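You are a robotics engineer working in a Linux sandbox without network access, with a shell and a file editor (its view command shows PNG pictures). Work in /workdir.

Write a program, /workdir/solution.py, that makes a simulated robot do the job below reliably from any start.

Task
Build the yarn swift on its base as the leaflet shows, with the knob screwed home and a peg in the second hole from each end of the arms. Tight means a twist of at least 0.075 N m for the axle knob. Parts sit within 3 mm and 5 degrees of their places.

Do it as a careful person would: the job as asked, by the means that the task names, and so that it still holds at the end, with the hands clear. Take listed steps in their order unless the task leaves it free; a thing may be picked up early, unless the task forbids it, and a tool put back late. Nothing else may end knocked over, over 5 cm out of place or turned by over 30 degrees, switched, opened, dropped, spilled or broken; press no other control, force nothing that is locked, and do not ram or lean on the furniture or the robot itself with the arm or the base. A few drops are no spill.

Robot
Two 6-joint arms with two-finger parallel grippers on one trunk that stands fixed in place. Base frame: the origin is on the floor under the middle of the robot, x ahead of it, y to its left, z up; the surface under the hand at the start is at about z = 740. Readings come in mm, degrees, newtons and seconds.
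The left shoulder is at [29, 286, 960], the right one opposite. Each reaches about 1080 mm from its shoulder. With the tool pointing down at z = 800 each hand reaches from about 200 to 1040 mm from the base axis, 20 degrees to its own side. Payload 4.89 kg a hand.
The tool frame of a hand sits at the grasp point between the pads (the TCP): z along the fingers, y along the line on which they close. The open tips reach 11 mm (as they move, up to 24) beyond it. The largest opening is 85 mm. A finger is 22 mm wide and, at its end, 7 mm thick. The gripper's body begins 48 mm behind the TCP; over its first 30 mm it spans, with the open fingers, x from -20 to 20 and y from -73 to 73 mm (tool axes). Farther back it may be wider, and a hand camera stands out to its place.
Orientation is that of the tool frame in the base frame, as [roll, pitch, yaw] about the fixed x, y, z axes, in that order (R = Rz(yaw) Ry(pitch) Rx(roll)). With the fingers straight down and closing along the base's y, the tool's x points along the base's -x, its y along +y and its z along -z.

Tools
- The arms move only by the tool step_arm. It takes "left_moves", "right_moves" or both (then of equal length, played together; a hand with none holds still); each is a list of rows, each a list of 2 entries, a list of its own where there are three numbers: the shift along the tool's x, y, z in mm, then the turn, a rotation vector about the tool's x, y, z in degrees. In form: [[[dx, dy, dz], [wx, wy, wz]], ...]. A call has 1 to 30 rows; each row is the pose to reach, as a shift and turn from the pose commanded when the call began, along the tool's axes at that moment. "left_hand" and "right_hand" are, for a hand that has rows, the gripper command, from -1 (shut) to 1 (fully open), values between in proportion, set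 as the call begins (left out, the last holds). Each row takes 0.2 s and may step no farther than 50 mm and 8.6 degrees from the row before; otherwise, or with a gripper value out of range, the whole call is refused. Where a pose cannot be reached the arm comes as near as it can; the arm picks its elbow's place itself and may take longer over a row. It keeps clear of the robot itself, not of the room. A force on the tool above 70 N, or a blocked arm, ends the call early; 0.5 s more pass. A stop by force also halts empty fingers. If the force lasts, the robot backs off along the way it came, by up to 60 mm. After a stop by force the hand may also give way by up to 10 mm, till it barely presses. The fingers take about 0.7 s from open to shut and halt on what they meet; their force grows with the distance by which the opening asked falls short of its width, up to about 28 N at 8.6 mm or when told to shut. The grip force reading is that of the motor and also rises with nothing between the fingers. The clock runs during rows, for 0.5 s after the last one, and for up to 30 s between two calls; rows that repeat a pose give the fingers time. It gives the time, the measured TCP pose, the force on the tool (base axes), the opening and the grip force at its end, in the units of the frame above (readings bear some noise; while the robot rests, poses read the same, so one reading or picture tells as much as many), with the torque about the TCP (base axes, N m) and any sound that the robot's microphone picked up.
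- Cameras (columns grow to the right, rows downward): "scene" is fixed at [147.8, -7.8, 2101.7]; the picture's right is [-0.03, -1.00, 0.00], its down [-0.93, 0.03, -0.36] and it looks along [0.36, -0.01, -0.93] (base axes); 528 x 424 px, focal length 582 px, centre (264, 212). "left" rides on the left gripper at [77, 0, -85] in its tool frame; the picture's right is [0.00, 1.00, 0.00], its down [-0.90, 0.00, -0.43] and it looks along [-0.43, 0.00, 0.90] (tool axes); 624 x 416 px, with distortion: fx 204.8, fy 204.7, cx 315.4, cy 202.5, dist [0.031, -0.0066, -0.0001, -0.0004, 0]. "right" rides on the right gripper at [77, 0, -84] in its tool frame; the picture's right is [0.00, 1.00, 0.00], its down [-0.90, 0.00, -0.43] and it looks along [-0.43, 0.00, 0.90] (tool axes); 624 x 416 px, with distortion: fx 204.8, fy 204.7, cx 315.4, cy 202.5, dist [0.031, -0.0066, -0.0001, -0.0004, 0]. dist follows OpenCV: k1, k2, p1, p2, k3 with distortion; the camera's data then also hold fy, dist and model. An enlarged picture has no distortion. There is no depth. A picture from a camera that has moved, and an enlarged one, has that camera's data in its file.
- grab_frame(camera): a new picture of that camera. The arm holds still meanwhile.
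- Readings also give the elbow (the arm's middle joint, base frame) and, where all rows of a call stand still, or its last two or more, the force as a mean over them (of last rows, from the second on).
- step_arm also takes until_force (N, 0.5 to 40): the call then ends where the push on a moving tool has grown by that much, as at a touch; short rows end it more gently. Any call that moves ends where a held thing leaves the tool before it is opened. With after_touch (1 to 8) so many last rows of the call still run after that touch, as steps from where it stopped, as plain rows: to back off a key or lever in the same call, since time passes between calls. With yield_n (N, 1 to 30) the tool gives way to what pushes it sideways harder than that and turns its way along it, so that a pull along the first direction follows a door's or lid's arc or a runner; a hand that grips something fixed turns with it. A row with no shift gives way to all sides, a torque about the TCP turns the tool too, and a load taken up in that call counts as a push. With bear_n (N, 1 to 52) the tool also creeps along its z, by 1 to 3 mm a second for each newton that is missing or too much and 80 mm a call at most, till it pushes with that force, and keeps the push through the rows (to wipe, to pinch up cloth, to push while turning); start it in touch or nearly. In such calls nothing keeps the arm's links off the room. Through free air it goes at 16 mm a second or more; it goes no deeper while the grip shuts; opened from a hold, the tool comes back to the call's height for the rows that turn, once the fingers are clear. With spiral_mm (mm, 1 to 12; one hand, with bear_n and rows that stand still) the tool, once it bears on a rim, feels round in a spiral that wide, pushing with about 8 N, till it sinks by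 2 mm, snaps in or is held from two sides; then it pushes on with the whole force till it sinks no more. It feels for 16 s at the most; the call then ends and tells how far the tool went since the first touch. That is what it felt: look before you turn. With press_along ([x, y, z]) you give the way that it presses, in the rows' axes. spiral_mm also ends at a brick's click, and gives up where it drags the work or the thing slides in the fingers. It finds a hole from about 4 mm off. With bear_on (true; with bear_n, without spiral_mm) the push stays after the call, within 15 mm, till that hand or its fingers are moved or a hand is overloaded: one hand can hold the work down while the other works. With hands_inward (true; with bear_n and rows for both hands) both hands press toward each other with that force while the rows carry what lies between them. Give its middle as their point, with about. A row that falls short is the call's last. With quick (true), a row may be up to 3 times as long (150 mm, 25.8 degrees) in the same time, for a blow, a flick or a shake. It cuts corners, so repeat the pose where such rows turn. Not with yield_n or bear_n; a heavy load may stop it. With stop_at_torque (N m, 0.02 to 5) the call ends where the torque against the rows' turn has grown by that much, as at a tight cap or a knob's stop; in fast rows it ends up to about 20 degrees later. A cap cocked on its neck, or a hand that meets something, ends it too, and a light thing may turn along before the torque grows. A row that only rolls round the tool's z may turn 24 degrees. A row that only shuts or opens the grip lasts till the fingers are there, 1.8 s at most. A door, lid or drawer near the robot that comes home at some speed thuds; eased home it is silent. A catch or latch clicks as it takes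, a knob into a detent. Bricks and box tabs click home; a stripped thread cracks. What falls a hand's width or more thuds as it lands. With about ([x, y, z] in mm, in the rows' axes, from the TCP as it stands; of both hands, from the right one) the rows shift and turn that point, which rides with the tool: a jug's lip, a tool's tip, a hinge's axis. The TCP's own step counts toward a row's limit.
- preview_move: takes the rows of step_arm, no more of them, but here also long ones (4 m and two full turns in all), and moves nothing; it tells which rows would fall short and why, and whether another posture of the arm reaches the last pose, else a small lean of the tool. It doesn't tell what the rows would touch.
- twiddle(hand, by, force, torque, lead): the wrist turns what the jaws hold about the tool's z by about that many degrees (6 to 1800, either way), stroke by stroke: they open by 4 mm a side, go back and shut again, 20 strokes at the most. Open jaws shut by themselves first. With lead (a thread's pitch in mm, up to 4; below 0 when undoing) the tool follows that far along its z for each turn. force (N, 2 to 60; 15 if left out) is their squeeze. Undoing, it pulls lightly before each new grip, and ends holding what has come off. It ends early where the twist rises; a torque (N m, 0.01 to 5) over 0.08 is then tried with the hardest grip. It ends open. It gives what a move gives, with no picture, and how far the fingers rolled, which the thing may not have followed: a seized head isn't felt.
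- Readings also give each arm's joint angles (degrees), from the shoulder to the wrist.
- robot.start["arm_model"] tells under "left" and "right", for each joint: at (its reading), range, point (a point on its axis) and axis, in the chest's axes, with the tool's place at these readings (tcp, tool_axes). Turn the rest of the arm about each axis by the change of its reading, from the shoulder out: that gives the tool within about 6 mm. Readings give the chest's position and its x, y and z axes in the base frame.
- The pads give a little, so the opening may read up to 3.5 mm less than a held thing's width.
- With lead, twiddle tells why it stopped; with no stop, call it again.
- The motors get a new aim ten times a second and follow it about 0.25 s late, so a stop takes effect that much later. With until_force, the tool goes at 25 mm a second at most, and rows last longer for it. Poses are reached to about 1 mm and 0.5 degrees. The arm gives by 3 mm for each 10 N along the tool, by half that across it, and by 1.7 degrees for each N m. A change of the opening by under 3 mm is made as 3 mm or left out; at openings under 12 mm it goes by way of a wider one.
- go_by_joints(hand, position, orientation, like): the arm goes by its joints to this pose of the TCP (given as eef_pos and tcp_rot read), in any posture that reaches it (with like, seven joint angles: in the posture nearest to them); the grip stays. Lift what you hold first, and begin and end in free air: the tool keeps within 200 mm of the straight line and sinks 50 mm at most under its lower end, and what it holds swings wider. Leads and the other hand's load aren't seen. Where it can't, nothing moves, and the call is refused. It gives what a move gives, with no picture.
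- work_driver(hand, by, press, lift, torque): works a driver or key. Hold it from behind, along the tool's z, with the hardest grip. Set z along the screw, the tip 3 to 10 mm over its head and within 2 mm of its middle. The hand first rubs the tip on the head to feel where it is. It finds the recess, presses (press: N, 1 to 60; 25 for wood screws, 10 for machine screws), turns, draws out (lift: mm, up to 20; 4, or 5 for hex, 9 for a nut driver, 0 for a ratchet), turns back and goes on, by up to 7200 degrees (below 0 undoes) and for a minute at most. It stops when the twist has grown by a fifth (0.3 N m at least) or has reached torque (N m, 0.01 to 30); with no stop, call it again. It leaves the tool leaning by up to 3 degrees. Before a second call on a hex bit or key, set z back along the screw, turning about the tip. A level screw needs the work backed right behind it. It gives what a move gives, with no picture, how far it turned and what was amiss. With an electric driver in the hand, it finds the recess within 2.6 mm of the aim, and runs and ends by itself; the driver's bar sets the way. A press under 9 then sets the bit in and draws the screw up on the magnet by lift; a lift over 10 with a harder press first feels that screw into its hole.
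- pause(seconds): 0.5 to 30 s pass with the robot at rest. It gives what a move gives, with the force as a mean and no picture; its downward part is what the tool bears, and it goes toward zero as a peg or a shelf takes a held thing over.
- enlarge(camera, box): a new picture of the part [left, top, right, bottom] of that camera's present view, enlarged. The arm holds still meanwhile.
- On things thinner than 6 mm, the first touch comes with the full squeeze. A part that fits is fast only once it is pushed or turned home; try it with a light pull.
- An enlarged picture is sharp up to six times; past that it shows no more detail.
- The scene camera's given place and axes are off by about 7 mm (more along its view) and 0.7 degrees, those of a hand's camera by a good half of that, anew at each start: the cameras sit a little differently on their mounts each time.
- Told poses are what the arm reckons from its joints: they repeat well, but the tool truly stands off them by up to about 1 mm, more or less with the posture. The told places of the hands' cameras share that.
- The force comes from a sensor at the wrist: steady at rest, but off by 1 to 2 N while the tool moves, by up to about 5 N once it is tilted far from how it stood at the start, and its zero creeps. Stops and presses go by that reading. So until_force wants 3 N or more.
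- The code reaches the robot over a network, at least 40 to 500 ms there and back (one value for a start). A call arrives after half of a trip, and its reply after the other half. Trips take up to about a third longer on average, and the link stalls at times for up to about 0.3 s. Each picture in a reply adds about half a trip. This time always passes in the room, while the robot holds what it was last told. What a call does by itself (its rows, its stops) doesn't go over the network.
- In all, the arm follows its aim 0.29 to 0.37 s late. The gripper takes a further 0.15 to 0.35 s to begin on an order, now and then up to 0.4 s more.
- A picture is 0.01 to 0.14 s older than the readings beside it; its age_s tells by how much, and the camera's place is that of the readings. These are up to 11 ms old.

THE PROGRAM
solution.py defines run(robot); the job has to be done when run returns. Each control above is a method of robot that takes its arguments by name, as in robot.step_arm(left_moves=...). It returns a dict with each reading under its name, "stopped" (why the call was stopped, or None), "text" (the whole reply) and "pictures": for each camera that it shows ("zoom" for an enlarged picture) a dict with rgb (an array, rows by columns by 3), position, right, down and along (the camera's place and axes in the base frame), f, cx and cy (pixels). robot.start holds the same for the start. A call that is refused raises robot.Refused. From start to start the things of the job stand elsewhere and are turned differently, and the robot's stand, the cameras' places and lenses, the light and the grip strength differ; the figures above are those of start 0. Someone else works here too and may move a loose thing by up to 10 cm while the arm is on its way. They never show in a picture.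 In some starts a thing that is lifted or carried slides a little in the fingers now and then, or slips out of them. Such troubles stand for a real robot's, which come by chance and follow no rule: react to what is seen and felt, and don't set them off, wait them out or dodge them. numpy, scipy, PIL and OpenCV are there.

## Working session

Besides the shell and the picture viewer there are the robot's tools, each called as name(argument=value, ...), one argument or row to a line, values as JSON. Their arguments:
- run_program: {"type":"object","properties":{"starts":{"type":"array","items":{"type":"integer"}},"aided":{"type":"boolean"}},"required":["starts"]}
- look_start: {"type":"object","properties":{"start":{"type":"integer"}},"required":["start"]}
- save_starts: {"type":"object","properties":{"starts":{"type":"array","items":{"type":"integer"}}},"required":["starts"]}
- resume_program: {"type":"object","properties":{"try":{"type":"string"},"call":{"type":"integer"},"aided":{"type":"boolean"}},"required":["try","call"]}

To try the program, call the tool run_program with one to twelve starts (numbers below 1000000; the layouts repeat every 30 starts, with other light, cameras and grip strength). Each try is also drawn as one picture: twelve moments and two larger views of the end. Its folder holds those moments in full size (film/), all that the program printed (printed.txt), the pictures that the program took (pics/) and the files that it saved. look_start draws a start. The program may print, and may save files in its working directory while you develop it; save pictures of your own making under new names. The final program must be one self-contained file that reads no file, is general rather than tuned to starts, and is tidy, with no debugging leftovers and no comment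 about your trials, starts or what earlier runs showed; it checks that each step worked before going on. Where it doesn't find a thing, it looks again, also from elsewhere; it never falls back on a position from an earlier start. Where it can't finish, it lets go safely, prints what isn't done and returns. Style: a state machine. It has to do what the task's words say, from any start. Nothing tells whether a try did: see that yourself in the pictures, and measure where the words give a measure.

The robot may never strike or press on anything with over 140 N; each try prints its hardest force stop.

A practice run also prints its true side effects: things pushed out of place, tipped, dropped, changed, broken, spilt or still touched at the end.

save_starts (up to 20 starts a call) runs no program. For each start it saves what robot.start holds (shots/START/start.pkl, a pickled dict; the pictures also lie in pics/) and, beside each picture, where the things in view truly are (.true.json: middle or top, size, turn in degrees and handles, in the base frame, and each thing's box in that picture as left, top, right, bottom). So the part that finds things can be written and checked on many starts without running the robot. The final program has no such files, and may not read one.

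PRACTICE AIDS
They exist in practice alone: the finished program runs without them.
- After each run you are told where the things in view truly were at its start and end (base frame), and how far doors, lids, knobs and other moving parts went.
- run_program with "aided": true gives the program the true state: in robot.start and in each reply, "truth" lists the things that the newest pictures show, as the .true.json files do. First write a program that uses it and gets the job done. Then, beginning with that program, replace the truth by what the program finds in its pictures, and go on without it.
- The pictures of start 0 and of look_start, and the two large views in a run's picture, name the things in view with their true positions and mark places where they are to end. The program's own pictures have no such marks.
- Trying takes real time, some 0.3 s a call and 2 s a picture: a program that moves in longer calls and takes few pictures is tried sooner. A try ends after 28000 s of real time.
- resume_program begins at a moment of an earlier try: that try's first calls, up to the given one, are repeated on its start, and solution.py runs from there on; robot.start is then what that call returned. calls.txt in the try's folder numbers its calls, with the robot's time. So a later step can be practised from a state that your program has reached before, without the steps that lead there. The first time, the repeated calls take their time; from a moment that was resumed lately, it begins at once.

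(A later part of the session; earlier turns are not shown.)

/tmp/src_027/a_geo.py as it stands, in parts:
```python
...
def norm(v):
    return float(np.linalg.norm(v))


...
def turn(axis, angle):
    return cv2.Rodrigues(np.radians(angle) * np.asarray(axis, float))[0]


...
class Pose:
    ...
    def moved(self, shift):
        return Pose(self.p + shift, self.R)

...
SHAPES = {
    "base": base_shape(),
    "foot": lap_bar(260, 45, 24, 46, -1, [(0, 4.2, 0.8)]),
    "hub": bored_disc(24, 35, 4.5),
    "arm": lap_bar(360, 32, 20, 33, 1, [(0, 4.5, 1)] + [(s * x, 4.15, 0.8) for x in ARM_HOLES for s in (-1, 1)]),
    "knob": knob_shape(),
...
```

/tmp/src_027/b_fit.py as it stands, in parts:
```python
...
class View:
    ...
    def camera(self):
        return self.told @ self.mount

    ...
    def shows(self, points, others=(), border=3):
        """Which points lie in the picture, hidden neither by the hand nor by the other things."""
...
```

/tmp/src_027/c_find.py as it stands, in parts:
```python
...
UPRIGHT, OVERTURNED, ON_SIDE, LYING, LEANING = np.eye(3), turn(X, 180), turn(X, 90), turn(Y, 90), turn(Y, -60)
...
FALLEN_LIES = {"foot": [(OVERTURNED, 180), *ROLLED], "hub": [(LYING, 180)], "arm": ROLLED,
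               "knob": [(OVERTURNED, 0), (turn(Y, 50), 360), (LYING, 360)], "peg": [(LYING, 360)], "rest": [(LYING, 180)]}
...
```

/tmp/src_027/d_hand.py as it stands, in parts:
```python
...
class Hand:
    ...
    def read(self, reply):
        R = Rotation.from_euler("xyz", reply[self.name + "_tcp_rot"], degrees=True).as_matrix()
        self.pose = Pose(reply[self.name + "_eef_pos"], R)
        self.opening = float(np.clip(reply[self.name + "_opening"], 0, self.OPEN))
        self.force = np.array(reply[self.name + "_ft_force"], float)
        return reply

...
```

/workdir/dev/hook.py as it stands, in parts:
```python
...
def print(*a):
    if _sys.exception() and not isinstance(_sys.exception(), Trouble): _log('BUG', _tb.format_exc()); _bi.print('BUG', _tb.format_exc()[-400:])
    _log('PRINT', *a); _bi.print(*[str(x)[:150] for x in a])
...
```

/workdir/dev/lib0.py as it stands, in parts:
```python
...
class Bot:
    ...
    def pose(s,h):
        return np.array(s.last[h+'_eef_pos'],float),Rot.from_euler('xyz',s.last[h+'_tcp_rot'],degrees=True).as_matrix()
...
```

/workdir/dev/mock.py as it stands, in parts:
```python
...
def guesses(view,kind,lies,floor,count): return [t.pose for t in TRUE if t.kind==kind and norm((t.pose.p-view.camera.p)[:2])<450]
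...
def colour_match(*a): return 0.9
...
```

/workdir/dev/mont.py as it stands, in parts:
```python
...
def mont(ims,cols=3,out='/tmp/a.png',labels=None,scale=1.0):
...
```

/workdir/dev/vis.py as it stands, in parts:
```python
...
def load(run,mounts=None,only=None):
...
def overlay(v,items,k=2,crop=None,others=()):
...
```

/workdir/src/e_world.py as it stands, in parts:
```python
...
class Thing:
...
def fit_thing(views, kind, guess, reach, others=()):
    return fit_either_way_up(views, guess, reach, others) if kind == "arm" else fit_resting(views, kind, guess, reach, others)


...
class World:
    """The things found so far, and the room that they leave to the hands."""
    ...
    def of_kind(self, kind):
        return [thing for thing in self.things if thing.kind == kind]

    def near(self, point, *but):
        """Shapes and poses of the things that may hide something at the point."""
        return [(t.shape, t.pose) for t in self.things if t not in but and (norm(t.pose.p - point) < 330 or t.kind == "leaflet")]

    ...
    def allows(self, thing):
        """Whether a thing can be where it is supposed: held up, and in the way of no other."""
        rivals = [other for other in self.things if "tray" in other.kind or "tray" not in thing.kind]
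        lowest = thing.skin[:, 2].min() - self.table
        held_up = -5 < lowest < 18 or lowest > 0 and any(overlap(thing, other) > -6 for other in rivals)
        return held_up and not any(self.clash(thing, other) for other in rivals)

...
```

```bash
cd /workdir && cat > /tmp/f.py <<'EOF'
for f in ('vis','scene','replay'): exec(open('dev/%s.py'%f).read())
ims=[]
for run,i,c in (('026_start95',139,(791,-296,775)),('026_start95',141,(791,-296,775)),('026_start95',333,(626,-112,747))):
    V,_=load(run,only=[i,i+1]); views=V[i:i+2]
    W=World(); W.things=[Thing(k,Pose(p,R)) for k,p,R in views[0].s['world']]; W.table=W.of_kind('base')[0].pose.p[2]-12
    print([(t.kind,t.pose.p.round()) for t in W.things if t.kind in('peg','fittings tray')])
    G=[g for floor in (4,24) for v in views for g in guesses(v,'peg',FALLEN_LIES['peg'],W.table+floor,6)]
    best=None
    for g in G:
        if norm(g.p-c)<25:
            o=W.near(g.p); f=fit_thing(views,'peg',g,5,o); col=colour_match(views,'peg',f.pose,o)
            print(ps(g),'->',ps(f.pose),'%.2f'%f.score,f.points,'col %.2f'%col,W.allows(Thing('peg',f.pose)))
            if best is None or f.score>best.score: best=f
    if best:
        for v in views: ims.append(overlay(v,[(SHAPES['peg'],best.pose)],4,(c,620,360),W.near(np.array(c))))
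mont(ims,2)
EOF
python /tmp/f.py
```

```text
[('peg', array([ 774., -237.,  807.])), ('peg', array([793.,  91., 859.])), ('fittings tray', array([ 671., -324.,  749.])), ('peg', array([841., -84., 749.]))]
[ 792.61 -301.25  751.3 ] yaw 91.94 ax [-1.94 57.26] -> [ 792.61 -301.25  751.3 ] yaw 91.94 ax [-1.94 57.26] 0.00 0 col 0.00 False
[ 790.57 -301.95  771.3 ] yaw 97.05 ax [-7.03 56.86] -> [ 789.92 -296.77  774.04] yaw 91.93 ax [-2.1  57.26] 0.24 236 col 0.54 True
[ 790.57 -319.45  771.3 ] yaw 91.94 ax [-1.94 57.26] -> [ 794.02 -313.18  769.77] yaw 95.86 ax [-4.76 57.1 ] 0.41 234 col 0.40 False
[ 790.53 -294.18  771.3 ] yaw 91.94 ax [-1.94 57.26] -> [ 791.39 -296.6   774.98] yaw -84.89 ax [-5.04 57.07] 0.30 233 col 0.58 True
[('peg', array([ 774., -237.,  807.])), ('peg', array([793.,  91., 859.])), ('fittings tray', array([ 671., -324.,  749.])), ('peg', array([841., -84., 749.]))]
[ 792.64 -294.62  771.3 ] yaw 91.94 ax [-1.94 57.26] -> [ 796.66 -296.49  774.62] yaw 89.77 ax [ 0.93 57.29] 0.27 232 col 0.46 True
[ 792.64 -314.62  771.3 ] yaw 91.94 ax [-1.94 57.26] -> [ 792.9  -312.41  771.75] yaw -95.28 ax [ 5.39 57.04] 0.31 257 col 0.36 False
[ 791.31 -289.09  771.3 ] yaw -89.29 ax [  0.71 -57.29] -> [ 791.25 -288.46  773.05] yaw 88.02 ax [ -2.08 -57.26] 0.21 226 col 0.57 True
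[('peg', array([744., 122., 858.])), ('fittings tray', array([ 671., -324.,  749.])), ('peg', array([824., -44., 858.])), ('peg', array([824., -46., 804.]))]
[ 622.53 -106.77  750.34] yaw 15.32 ax [55.26 15.14] -> [ 624.95 -107.73  751.2 ] yaw -155.80 ax [52.74 22.39] 0.22 246 col 0.47 True
[ 624.49 -107.58  750.34] yaw 15.32 ax [55.26 15.14] -> [ 624.86 -111.58  748.45] yaw -163.84 ax [55.08 15.79] 0.31 235 col 0.54 True
[ 604.49 -112.58  750.34] yaw 15.32 ax [55.26 15.14] -> [ 608.98 -112.51  745.58] yaw 17.91 ax [54.38 18.04] 0.31 246 col 0.39 True
```

View /tmp/a.png

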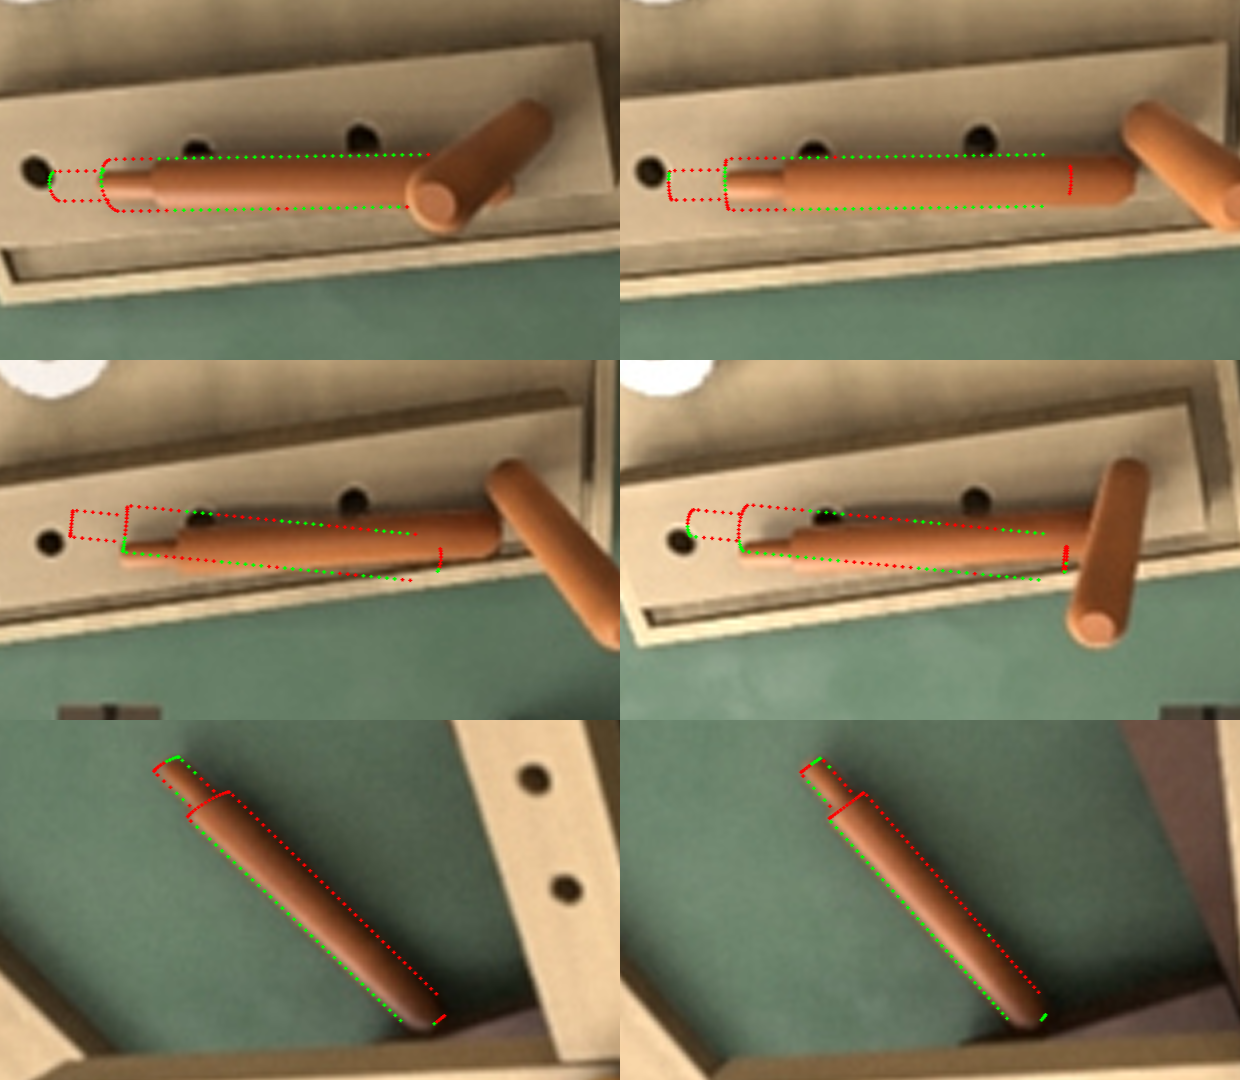

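```bash
cd /workdir && cat > /tmp/f.py <<'EOF'
for f in ('vis','scene','replay'): exec(open('dev/%s.py'%f).read())
cv2.setNumThreads(1)
def variants(v):
    L=cv2.GaussianBlur(np.log(v.rgb+40),(0,0),0.7)
    rg=L[...,0]-L[...,1]; gb=L[...,1]-L[...,2]; lum=L.mean(axis=2)
    return {'tone':L,'rg3':np.dstack([L,3*rg]),'hue':np.dstack([0.5*lum,4*rg,gb]),'rg':np.dstack([0*lum,4*rg,0*gb])}
def best_fit(views,c,tilt,yaw,W):
    # coarse start from hue
    o=[(s,p) for s,p in W.near(np.array(c)) if not(s is SHAPES['peg'] and norm(p.p-c)<12)]
    if tilt<5: return Pose(c),o
    for v in views: v.tone=v.var['hue']
    G=[Pose(c,turn(Z,a)@turn(Y,tilt)) for a in range(0,360,10)]
    G=sorted(G,key=lambda g:-colour_match(views,'peg',g,o))[:4]
    return max((fit_thing(views,'peg',g,4,o) for g in G),key=lambda f:f.score).pose,o
rows=[]
for run in ('026_start102','026_start91','026_start95','026_start98','026_start99','027_start128'):
    S=pickle.load(open('runs/%s/shots.pkl'%run,'rb')); done=collections.Counter(); i=0
    while i<len(S)-1:
        s=S[i]
        if s['tag']==S[i+1]['tag'] and s['tag'].split('/')[1] in('search','inspect') and s.get('truth') and S[i+1].get('truth'):
            both=[t for t in s['truth'] if t['name']=='skein peg' and any(t['centre']==u['centre'] for u in S[i+1]['truth'])]
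            todo=[t for t in both if done[tuple(t['centre']),round(s['f']/150)]<1 and (t['tilt']>5 or done['up']<4)]
            if todo:
                V,_=load(run,only=[i,i+1]); views=V[i:i+2]
                for v in views: v.var=variants(v)
                W=World(); W.things=[Thing(k,Pose(p,R)) for k,p,R in s['world']]
                for t in todo:
                    c=np.array(t['centre'])
                    if not all(v.shows(c[None]).all() for v in views): continue
                    done[tuple(t['centre']),round(s['f']/150)]+=1; done['up']+=t['tilt']<5
                    g,o=best_fit(views,c,t['tilt'],t['yaw'],W); out=[]
                    for k in views[0].var:
                        for v in views: v.tone=v.var[k]
                        f=fit_thing(views,'peg',g.moved([1.5,-1.5,1]),4,o); out.append('%s %.2f e%.1f'%(k,f.score,norm(f.pose.p-c)))
                    print(run,i,t['tilt'],'px/mm %.1f'%(s['f']/norm(c-views[0].camera.p)),'n',f.points,' | '.join(out),flush=True)
            i+=1
        i+=1
EOF
timeout 550 python /tmp/f.py
```

```text
026_start102 38 0 px/mm 0.7 n 229 tone 0.78 e1.2 | rg3 0.75 e0.9 | hue 0.74 e1.7 | rg 0.73 e1.7
026_start102 38 0 px/mm 0.7 n 231 tone 0.77 e1.2 | rg3 0.76 e0.9 | hue 0.74 e1.5 | rg 0.74 e1.6
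026_start102 38 0 px/mm 0.6 n 144 tone 0.79 e1.1 | rg3 0.78 e1.0 | hue 0.79 e0.9 | rg 0.79 e0.9
026_start102 104 0 px/mm 5.0 n 110 tone 0.78 e0.5 | rg3 0.79 e0.6 | hue 0.79 e0.7 | rg 0.79 e0.7
026_start102 104 0 px/mm 4.8 n 225 tone 0.79 e0.8 | rg3 0.80 e0.9 | hue 0.80 e1.0 | rg 0.80 e1.0
026_start102 125 90 px/mm 0.8 n 245 tone 0.64 e1.7 | rg3 0.70 e1.4 | hue 0.73 e1.7 | rg 0.73 e1.8
026_start102 127 90 px/mm 2.3 n 245 tone 0.66 e0.9 | rg3 0.73 e0.8 | hue 0.73 e0.8 | rg 0.73 e0.8
026_start102 144 90 px/mm 2.6 n 125 tone 0.67 e0.7 | rg3 0.77 e0.8 | hue 0.79 e0.8 | rg 0.79 e0.8
026_start102 155 90 px/mm 2.7 n 260 tone 0.68 e1.0 | rg3 0.70 e1.2 | hue 0.70 e1.3 | rg 0.71 e1.4
026_start102 159 90 px/mm 3.1 n 236 tone 0.71 e1.2 | rg3 0.74 e1.3 | hue 0.73 e1.2 | rg 0.74 e1.2
026_start102 163 90 px/mm 2.5 n 231 tone 0.68 e0.8 | rg3 0.72 e0.8 | hue 0.70 e0.9 | rg 0.71 e0.9
026_start91 21 0 px/mm 0.7 n 205 tone 0.79 e1.4 | rg3 0.78 e1.6 | hue 0.78 e2.0 | rg 0.78 e2.2
026_start91 21 0 px/mm 0.6 n 112 tone 0.77 e2.4 | rg3 0.77 e3.5 | hue 0.73 e1.9 | rg 0.72 e1.6
026_start91 38 0 px/mm 0.6 n 217 tone 0.79 e0.6 | rg3 0.77 e0.6 | hue 0.79 e0.5 | rg 0.79 e0.5
026_start91 38 0 px/mm 0.6 n 85 tone 0.83 e1.4 | rg3 0.83 e1.6 | hue 0.82 e2.1 | rg 0.81 e2.2
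026_start91 108 90 px/mm 0.8 n 249 tone 0.64 e1.4 | rg3 0.73 e1.4 | hue 0.75 e1.8 | rg 0.76 e1.8
026_start91 110 90 px/mm 2.5 n 249 tone 0.65 e0.8 | rg3 0.69 e1.0 | hue 0.70 e1.1 | rg 0.70 e1.1
026_start91 126 90 px/mm 0.8 n 247 tone 0.71 e1.0 | rg3 0.75 e0.4 | hue 0.75 e0.8 | rg 0.74 e0.9
026_start91 128 90 px/mm 2.6 n 245 tone 0.74 e0.1 | rg3 0.76 e0.2 | hue 0.73 e0.3 | rg 0.73 e0.3
026_start91 139 90 px/mm 3.4 n 140 tone 0.75 e0.5 | rg3 0.79 e0.6 | hue 0.78 e0.6 | rg 0.78 e0.6
026_start91 141 90 px/mm 3.2 n 255 tone 0.79 e0.5 | rg3 0.80 e0.6 | hue 0.78 e0.6 | rg 0.77 e0.7
026_start91 150 90 px/mm 2.7 n 249 tone 0.78 e1.0 | rg3 0.78 e1.0 | hue 0.78 e1.1 | rg 0.78 e1.1
026_start91 155 87 px/mm 0.8 n 260 tone 0.64 e1.3 | rg3 0.74 e2.1 | hue 0.74 e2.2 | rg 0.75 e2.2
026_start91 157 87 px/mm 2.4 n 265 tone 0.73 e1.5 | rg3 0.74 e1.6 | hue 0.72 e1.3 | rg 0.72 e1.3
026_start91 159 87 px/mm 3.9 n 251 tone 0.77 e0.4 | rg3 0.78 e0.5 | hue 0.78 e0.6 | rg 0.78 e0.6
026_start91 163 90 px/mm 2.6 n 246 tone 0.64 e0.6 | rg3 0.70 e0.3 | hue 0.72 e0.3 | rg 0.72 e0.3
026_start95 22 0 px/mm 0.8 n 231 tone 0.80 e1.1 | rg3 0.76 e1.0 | hue 0.78 e1.2 | rg 0.77 e1.3
026_start95 22 0 px/mm 0.8 n 189 tone 0.80 e1.3 | rg3 0.80 e1.4 | hue 0.79 e1.3 | rg 0.79 e1.3
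026_start95 43 0 px/mm 0.7 n 173 tone 0.83 e2.6 | rg3 0.82 e2.7 | hue 0.79 e2.8 | rg 0.79 e2.8
026_start95 43 0 px/mm 0.6 n 213 tone 0.82 e2.4 | rg3 0.81 e2.4 | hue 0.77 e2.6 | rg 0.75 e2.8
026_start95 122 90 px/mm 0.7 n 249 tone 0.67 e0.4 | rg3 0.72 e1.8 | hue 0.74 e2.3 | rg 0.73 e2.4
026_start95 124 90 px/mm 2.5 n 244 tone 0.63 e1.8 | rg3 0.73 e2.1 | hue 0.72 e2.1 | rg 0.72 e2.2
026_start95 139 90 px/mm 0.8 n 234 tone 0.31 e0.7 | rg3 0.59 e1.1 | hue 0.75 e1.4 | rg 0.76 e1.4
026_start95 253 90 px/mm 3.6 n 117 tone 0.78 e1.2 | rg3 0.81 e1.2 | hue 0.80 e1.1 | rg 0.81 e1.1
026_start95 317 90 px/mm 2.7 n 216 tone 0.62 e1.1 | rg3 0.71 e1.0 | hue 0.72 e1.0 | rg 0.72 e1.0
026_start95 321 90 px/mm 2.6 n 246 tone 0.73 e1.0 | rg3 0.77 e1.1 | hue 0.77 e1.1 | rg 0.77 e1.1
026_start95 324 90 px/mm 0.7 n 260 tone 0.60 e0.7 | rg3 0.76 e1.3 | hue 0.76 e1.5 | rg 0.77 e1.6
026_start95 326 90 px/mm 2.1 n 260 tone 0.71 e0.9 | rg3 0.75 e1.0 | hue 0.75 e1.1 | rg 0.75 e1.1
026_start95 328 90 px/mm 2.7 n 249 tone 0.74 e1.1 | rg3 0.77 e1.2 | hue 0.77 e1.3 | rg 0.78 e1.3
026_start95 333 90 px/mm 0.6 n 236 tone 0.31 e1.7 | rg3 0.63 e1.9 | hue 0.70 e1.6 | rg 0.72 e1.6
026_start95 365 90 px/mm 0.7 n 262 tone 0.38 e1.7 | rg3 0.59 e1.9 | hue 0.62 e2.1 | rg 0.64 e2.2
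026_start95 367 90 px/mm 2.1 n 262 tone 0.64 e1.8 | rg3 0.62 e1.8 | hue 0.64 e1.8 | rg 0.68 e1.9
026_start95 369 90 px/mm 4.0 n 252 tone 0.72 e1.2 | rg3 0.77 e1.3 | hue 0.78 e1.7 | rg 0.77 e1.9
026_start95 373 90 px/mm 3.7 n 252 tone 0.73 e0.9 | rg3 0.76 e1.0 | hue 0.75 e1.1 | rg 0.75 e1.1
026_start95 377 90 px/mm 0.8 n 249 tone 0.61 e1.2 | rg3 0.75 e1.6 | hue 0.75 e1.9 | rg 0.75 e1.9
026_start95 379 90 px/mm 2.1 n 250 tone 0.71 e1.6 | rg3 0.75 e1.8 | hue 0.75 e1.8 | rg 0.75 e1.9
026_start95 381 90 px/mm 2.6 n 251 tone 0.74 e1.2 | rg3 0.77 e1.3 | hue 0.77 e1.4 | rg 0.77 e1.4
026_start98 21 0 px/mm 0.5 n 232 tone 0.77 e5.3 | rg3 0.80 e5.2 | hue 0.80 e4.8 | rg 0.80 e4.9
026_start98 21 0 px/mm 0.5 n 168 tone 0.72 e4.3 | rg3 0.72 e3.7 | hue 0.72 e3.5 | rg 0.71 e3.5
026_start98 21 0 px/mm 0.4 n 130 tone 0.75 e4.4 | rg3 0.75 e4.2 | hue 0.78 e4.1 | rg 0.78 e4.1
026_start98 39 0 px/mm 0.4 n 150 tone 0.65 e5.7 | rg3 0.63 e5.0 | hue 0.67 e6.5 | rg 0.70 e6.7
026_start98 119 90 px/mm 0.7 n 258 tone 0.64 e3.0 | rg3 0.73 e2.3 | hue 0.74 e2.2 | rg 0.74 e2.2
026_start98 121 90 px/mm 2.5 n 246 tone 0.59 e3.8 | rg3 0.67 e3.2 | hue 0.70 e3.0 | rg 0.70 e3.0
026_start98 140 24 px/mm 1.0 n 241 tone 0.50 e1.7 | rg3 0.55 e1.6 | hue 0.59 e1.5 | rg 0.61 e1.5
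026_start98 144 24 px/mm 5.2 n 112 tone 0.66 e1.6 | rg3 0.70 e1.1 | hue 0.73 e1.8 | rg 0.75 e1.8
026_start98 155 27 px/mm 0.9 n 243 tone 0.49 e1.4 | rg3 0.55 e1.3 | hue 0.49 e1.0 | rg 0.48 e1.0
026_start98 199 27 px/mm 2.3 n 249 tone 0.51 e9.3 | rg3 0.54 e9.9 | hue 0.51 e9.3 | rg 0.52 e9.4
026_start98 307 90 px/mm 3.8 n 241 tone 0.66 e1.9 | rg3 0.73 e2.0 | hue 0.74 e2.0 | rg 0.74 e2.0
026_start98 313 90 px/mm 3.9 n 239 tone 0.61 e1.4 | rg3 0.58 e1.5 | hue 0.62 e4.7 | rg 0.62 e4.5
026_start98 317 90 px/mm 0.8 n 173 tone 0.63 e1.6 | rg3 0.72 e1.9 | hue 0.74 e2.0 | rg 0.74 e2.1
026_start98 319 90 px/mm 2.6 n 171 tone 0.57 e1.8 | rg3 0.56 e1.8 | hue 0.53 e1.7 | rg 0.53 e1.7
026_start99 67 0 px/mm 0.7 n 201 tone 0.82 e1.8 | rg3 0.80 e1.2 | hue 0.80 e1.5 | rg 0.80 e1.5
026_start99 67 0 px/mm 0.7 n 230 tone 0.81 e1.6 | rg3 0.80 e1.5 | hue 0.79 e1.5 | rg 0.79 e1.5
026_start99 67 0 px/mm 0.6 n 231 tone 0.81 e1.5 | rg3 0.80 e1.5 | hue 0.79 e1.4 | rg 0.79 e1.4
026_start99 84 0 px/mm 0.6 n 132 tone 0.74 e2.0 | rg3 0.75 e2.0 | hue 0.75 e2.0 | rg 0.75 e2.1
026_start99 197 103 px/mm 0.8 n 231 tone 0.68 e1.6 | rg3 0.69 e1.8 | hue 0.60 e2.7 | rg 0.60 e2.8
026_start99 199 103 px/mm 2.5 n 231 tone 0.70 e1.6 | rg3 0.70 e1.6 | hue 0.64 e1.8 | rg 0.65 e1.8
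026_start99 201 103 px/mm 4.1 n 163 tone 0.64 e2.1 | rg3 0.63 e2.2 | hue 0.64 e1.9 | rg 0.67 e1.9
026_start99 205 90 px/mm 3.8 n 242 tone 0.78 e1.4 | rg3 0.80 e1.4 | hue 0.79 e1.4 | rg 0.79 e1.4
026_start99 209 90 px/mm 2.5 n 239 tone 0.73 e0.9 | rg3 0.71 e1.0 | hue 0.72 e1.1 | rg 0.66 e1.1
026_start99 211 90 px/mm 0.7 n 258 tone 0.71 e1.1 | rg3 0.75 e1.2 | hue 0.75 e1.2 | rg 0.75 e1.2
026_start99 211 90 px/mm 0.6 n 226 tone 0.47 e1.9 | rg3 0.69 e1.1 | hue 0.65 e1.1 | rg 0.64 e1.2
026_start99 234 90 px/mm 2.5 n 119 tone 0.60 e1.5 | rg3 0.64 e1.5 | hue 0.66 e1.4 | rg 0.66 e1.5
027_start128 64 0 px/mm 5.1 n 116 tone 0.79 e0.5 | rg3 0.81 e0.5 | hue 0.82 e0.6 | rg 0.81 e0.6
027_start128 64 0 px/mm 4.9 n 225 tone 0.81 e0.8 | rg3 0.81 e0.9 | hue 0.81 e1.0 | rg 0.81 e1.0
027_start128 73 0 px/mm 5.1 n 123 tone 0.79 e0.7 | rg3 0.83 e0.8 | hue 0.82 e0.8 | rg 0.82 e0.8
027_start128 82 0 px/mm 5.0 n 127 tone 0.80 e0.7 | rg3 0.83 e0.7 | hue 0.83 e0.8 | rg 0.82 e0.8
027_start128 95 90 px/mm 0.8 n 231 tone 0.60 e0.6 | rg3 0.76 e0.5 | hue 0.78 e0.6 | rg 0.78 e0.6
027_start128 99 90 px/mm 2.6 n 239 tone 0.64 e0.9 | rg3 0.74 e1.0 | hue 0.76 e1.0 | rg 0.77 e1.1
027_start128 101 90 px/mm 3.2 n 244 tone 0.68 e0.9 | rg3 0.74 e1.1 | hue 0.75 e1.1 | rg 0.75 e1.1
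027_start128 107 90 px/mm 2.7 n 247 tone 0.69 e1.1 | rg3 0.74 e1.3 | hue 0.74 e1.4 | rg 0.73 e1.4
027_start128 110 90 px/mm 0.8 n 227 tone 0.61 e0.4 | rg3 0.76 e1.1 | hue 0.76 e1.2 | rg 0.77 e1.2
027_start128 114 90 px/mm 2.1 n 250 tone 0.66 e1.2 | rg3 0.72 e1.3 | hue 0.72 e1.6 | rg 0.75 e1.7
027_start128 116 90 px/mm 2.7 n 247 tone 0.71 e0.6 | rg3 0.74 e0.7 | hue 0.74 e0.8 | rg 0.73 e0.8
027_start128 118 90 px/mm 2.7 n 247 tone 0.70 e0.7 | rg3 0.74 e0.8 | hue 0.74 e0.9 | rg 0.74 e0.9
```

```bash
cd /workdir && cat > /tmp/f2.py <<'EOF'
for f in ('vis','scene','replay'): exec(open('dev/%s.py'%f).read())
cv2.setNumThreads(1)
def variants(v):
    L=cv2.GaussianBlur(np.log(v.rgb+40),(0,0),0.7)
    rg=L[...,0]-L[...,1]; gb=L[...,1]-L[...,2]; lum=L.mean(axis=2)
    return {'tone':L,'gb2':np.dstack([L,2*gb]),'gb4':np.dstack([L,4*gb])}
def best_fit(views,c,tilt,yaw,W):
    o=[(s,p) for s,p in W.near(np.array(c)) if not(s is SHAPES['knob'])]
    if tilt<5: return Pose(c),o
    if tilt>175: return Pose(c,OVERTURNED),o
    for v in views: v.tone=v.var['gb2']
    G=[Pose(c,turn(Z,a)@turn(Y,tilt)) for a in range(0,360,20)]
    return max((fit_thing(views,'knob',g,4,o) for g in G),key=lambda f:f.score).pose,o
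rows=[]
for run in sorted(glob.glob('runs/02[2-8]*/shots.pkl')):
    run=run.split('/')[1]
    S=pickle.load(open('runs/%s/shots.pkl'%run,'rb')); done=collections.Counter(); i=0
    while i<len(S)-1:
        s=S[i]
        if s['tag']==S[i+1]['tag'] and s['tag'].startswith('knob') and s['tag'].split('/')[1] in('search','inspect') and s.get('truth') and S[i+1].get('truth'):
            both=[t for t in s['truth'] if t['name']=='axle knob' and any(t['centre']==u['centre'] for u in S[i+1]['truth'])]
            todo=[t for t in both if done[tuple(t['centre']),round(s['f']/250)]<1 and (t['tilt']>5 or (done['up']<1 and hash(run)%3==0))]
            if todo:
                V,_=load(run,only=[i,i+1]); views=V[i:i+2]
                for v in views: v.var=variants(v)
                W=World(); W.things=[Thing(k,Pose(p,R)) for k,p,R in s['world']]
                for t in todo:
                    c=np.array(t['centre'])
                    if not all(v.shows(c[None]).all() for v in views): continue
                    done[tuple(t['centre']),round(s['f']/250)]+=1; done['up']+=t['tilt']<5
                    g,o=best_fit(views,c,t['tilt'],t['yaw'],W); out=[]
                    for k in views[0].var:
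                        for v in views: v.tone=v.var[k]
                        f=fit_thing(views,'knob',g.moved([1.5,-1.5,1]),4,o); out.append('%s %.2f e%.1f'%(k,f.score,norm(f.pose.p-c)))
                    print(run,i,t['tilt'],'px/mm %.1f'%(s['f']/norm(c-views[0].camera.p)),'n',f.points,' | '.join(out),flush=True)
            i+=1
        i+=1
EOF
timeout 550 python /tmp/f2.py
```

```text
024_start78 53 18 px/mm 5.4 n 181 tone 0.80 e1.6 | gb2 0.81 e1.6 | gb4 0.82 e1.6
026_start102 89 41 px/mm 0.8 n 200 tone 0.62 e1.9 | gb2 0.62 e2.1 | gb4 0.62 e2.2
026_start102 91 41 px/mm 2.8 n 200 tone 0.66 e1.1 | gb2 0.65 e1.1 | gb4 0.65 e1.2
026_start105 85 0 px/mm 5.1 n 215 tone 0.78 e1.1 | gb2 0.79 e1.0 | gb4 0.80 e1.0
026_start90 111 180 px/mm 0.9 n 231 tone 0.57 e1.8 | gb2 0.60 e1.5 | gb4 0.62 e1.3
026_start90 113 180 px/mm 2.6 n 229 tone 0.64 e0.9 | gb2 0.64 e0.7 | gb4 0.65 e0.7
026_start90 125 90 px/mm 5.6 n 172 tone 0.79 e1.1 | gb2 0.80 e1.1 | gb4 0.81 e1.1
026_start90 132 90 px/mm 5.4 n 185 tone 0.76 e0.8 | gb2 0.77 e0.8 | gb4 0.78 e0.8
026_start90 137 87 px/mm 5.6 n 172 tone 0.81 e0.7 | gb2 0.81 e0.6 | gb4 0.82 e0.6
026_start90 139 87 px/mm 0.8 n 178 tone 0.58 e1.5 | gb2 0.58 e0.9 | gb4 0.57 e0.6
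026_start90 145 90 px/mm 0.8 n 168 tone 0.53 e1.1 | gb2 0.51 e1.4 | gb4 0.50 e1.8
026_start90 147 90 px/mm 2.7 n 168 tone 0.68 e1.6 | gb2 0.68 e1.3 | gb4 0.71 e1.4
026_start90 153 90 px/mm 5.4 n 186 tone 0.76 e1.1 | gb2 0.78 e1.1 | gb4 0.79 e1.1
026_start90 157 90 px/mm 5.3 n 185 tone 0.74 e1.3 | gb2 0.75 e1.4 | gb4 0.76 e1.4
026_start90 160 90 px/mm 0.8 n 171 tone 0.54 e0.7 | gb2 0.53 e0.9 | gb4 0.54 e1.0
026_start90 162 90 px/mm 2.7 n 175 tone 0.68 e0.8 | gb2 0.70 e0.8 | gb4 0.73 e0.8
026_start91 85 0 px/mm 5.0 n 215 tone 0.84 e1.0 | gb2 0.84 e1.0 | gb4 0.85 e1.1
026_start98 96 0 px/mm 5.2 n 212 tone 0.72 e1.8 | gb2 0.73 e1.8 | gb4 0.74 e1.9
027_start123 77 19 px/mm 5.2 n 181 tone 0.76 e1.4 | gb2 0.74 e1.3 | gb4 0.74 e1.3
027_start127 77 0 px/mm 5.2 n 206 tone 0.78 e0.6 | gb2 0.80 e0.6 | gb4 0.81 e0.6
027_start128 53 0 px/mm 5.4 n 209 tone 0.82 e0.7 | gb2 0.82 e0.7 | gb4 0.83 e0.7
027_start129 53 0 px/mm 5.3 n 212 tone 0.81 e1.3 | gb2 0.83 e1.3 | gb4 0.84 e1.2
027_start131 62 0 px/mm 5.3 n 210 tone 0.82 e0.5 | gb2 0.82 e0.5 | gb4 0.83 e0.5
027_start137 53 0 px/mm 5.0 n 216 tone 0.81 e0.5 | gb2 0.80 e0.5 | gb4 0.81 e0.4
028_start151 53 0 px/mm 5.2 n 209 tone 0.79 e0.9 | gb2 0.80 e1.0 | gb4 0.81 e1.1
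028_start153 74 19 px/mm 5.1 n 181 tone 0.75 e1.5 | gb2 0.76 e1.6 | gb4 0.76 e1.5
028_start156 53 19 px/mm 5.3 n 181 tone 0.76 e1.5 | gb2 0.77 e1.5 | gb4 0.79 e1.5
028_start159 53 0 px/mm 5.1 n 215 tone 0.79 e1.0 | gb2 0.79 e0.9 | gb4 0.80 e0.8
```

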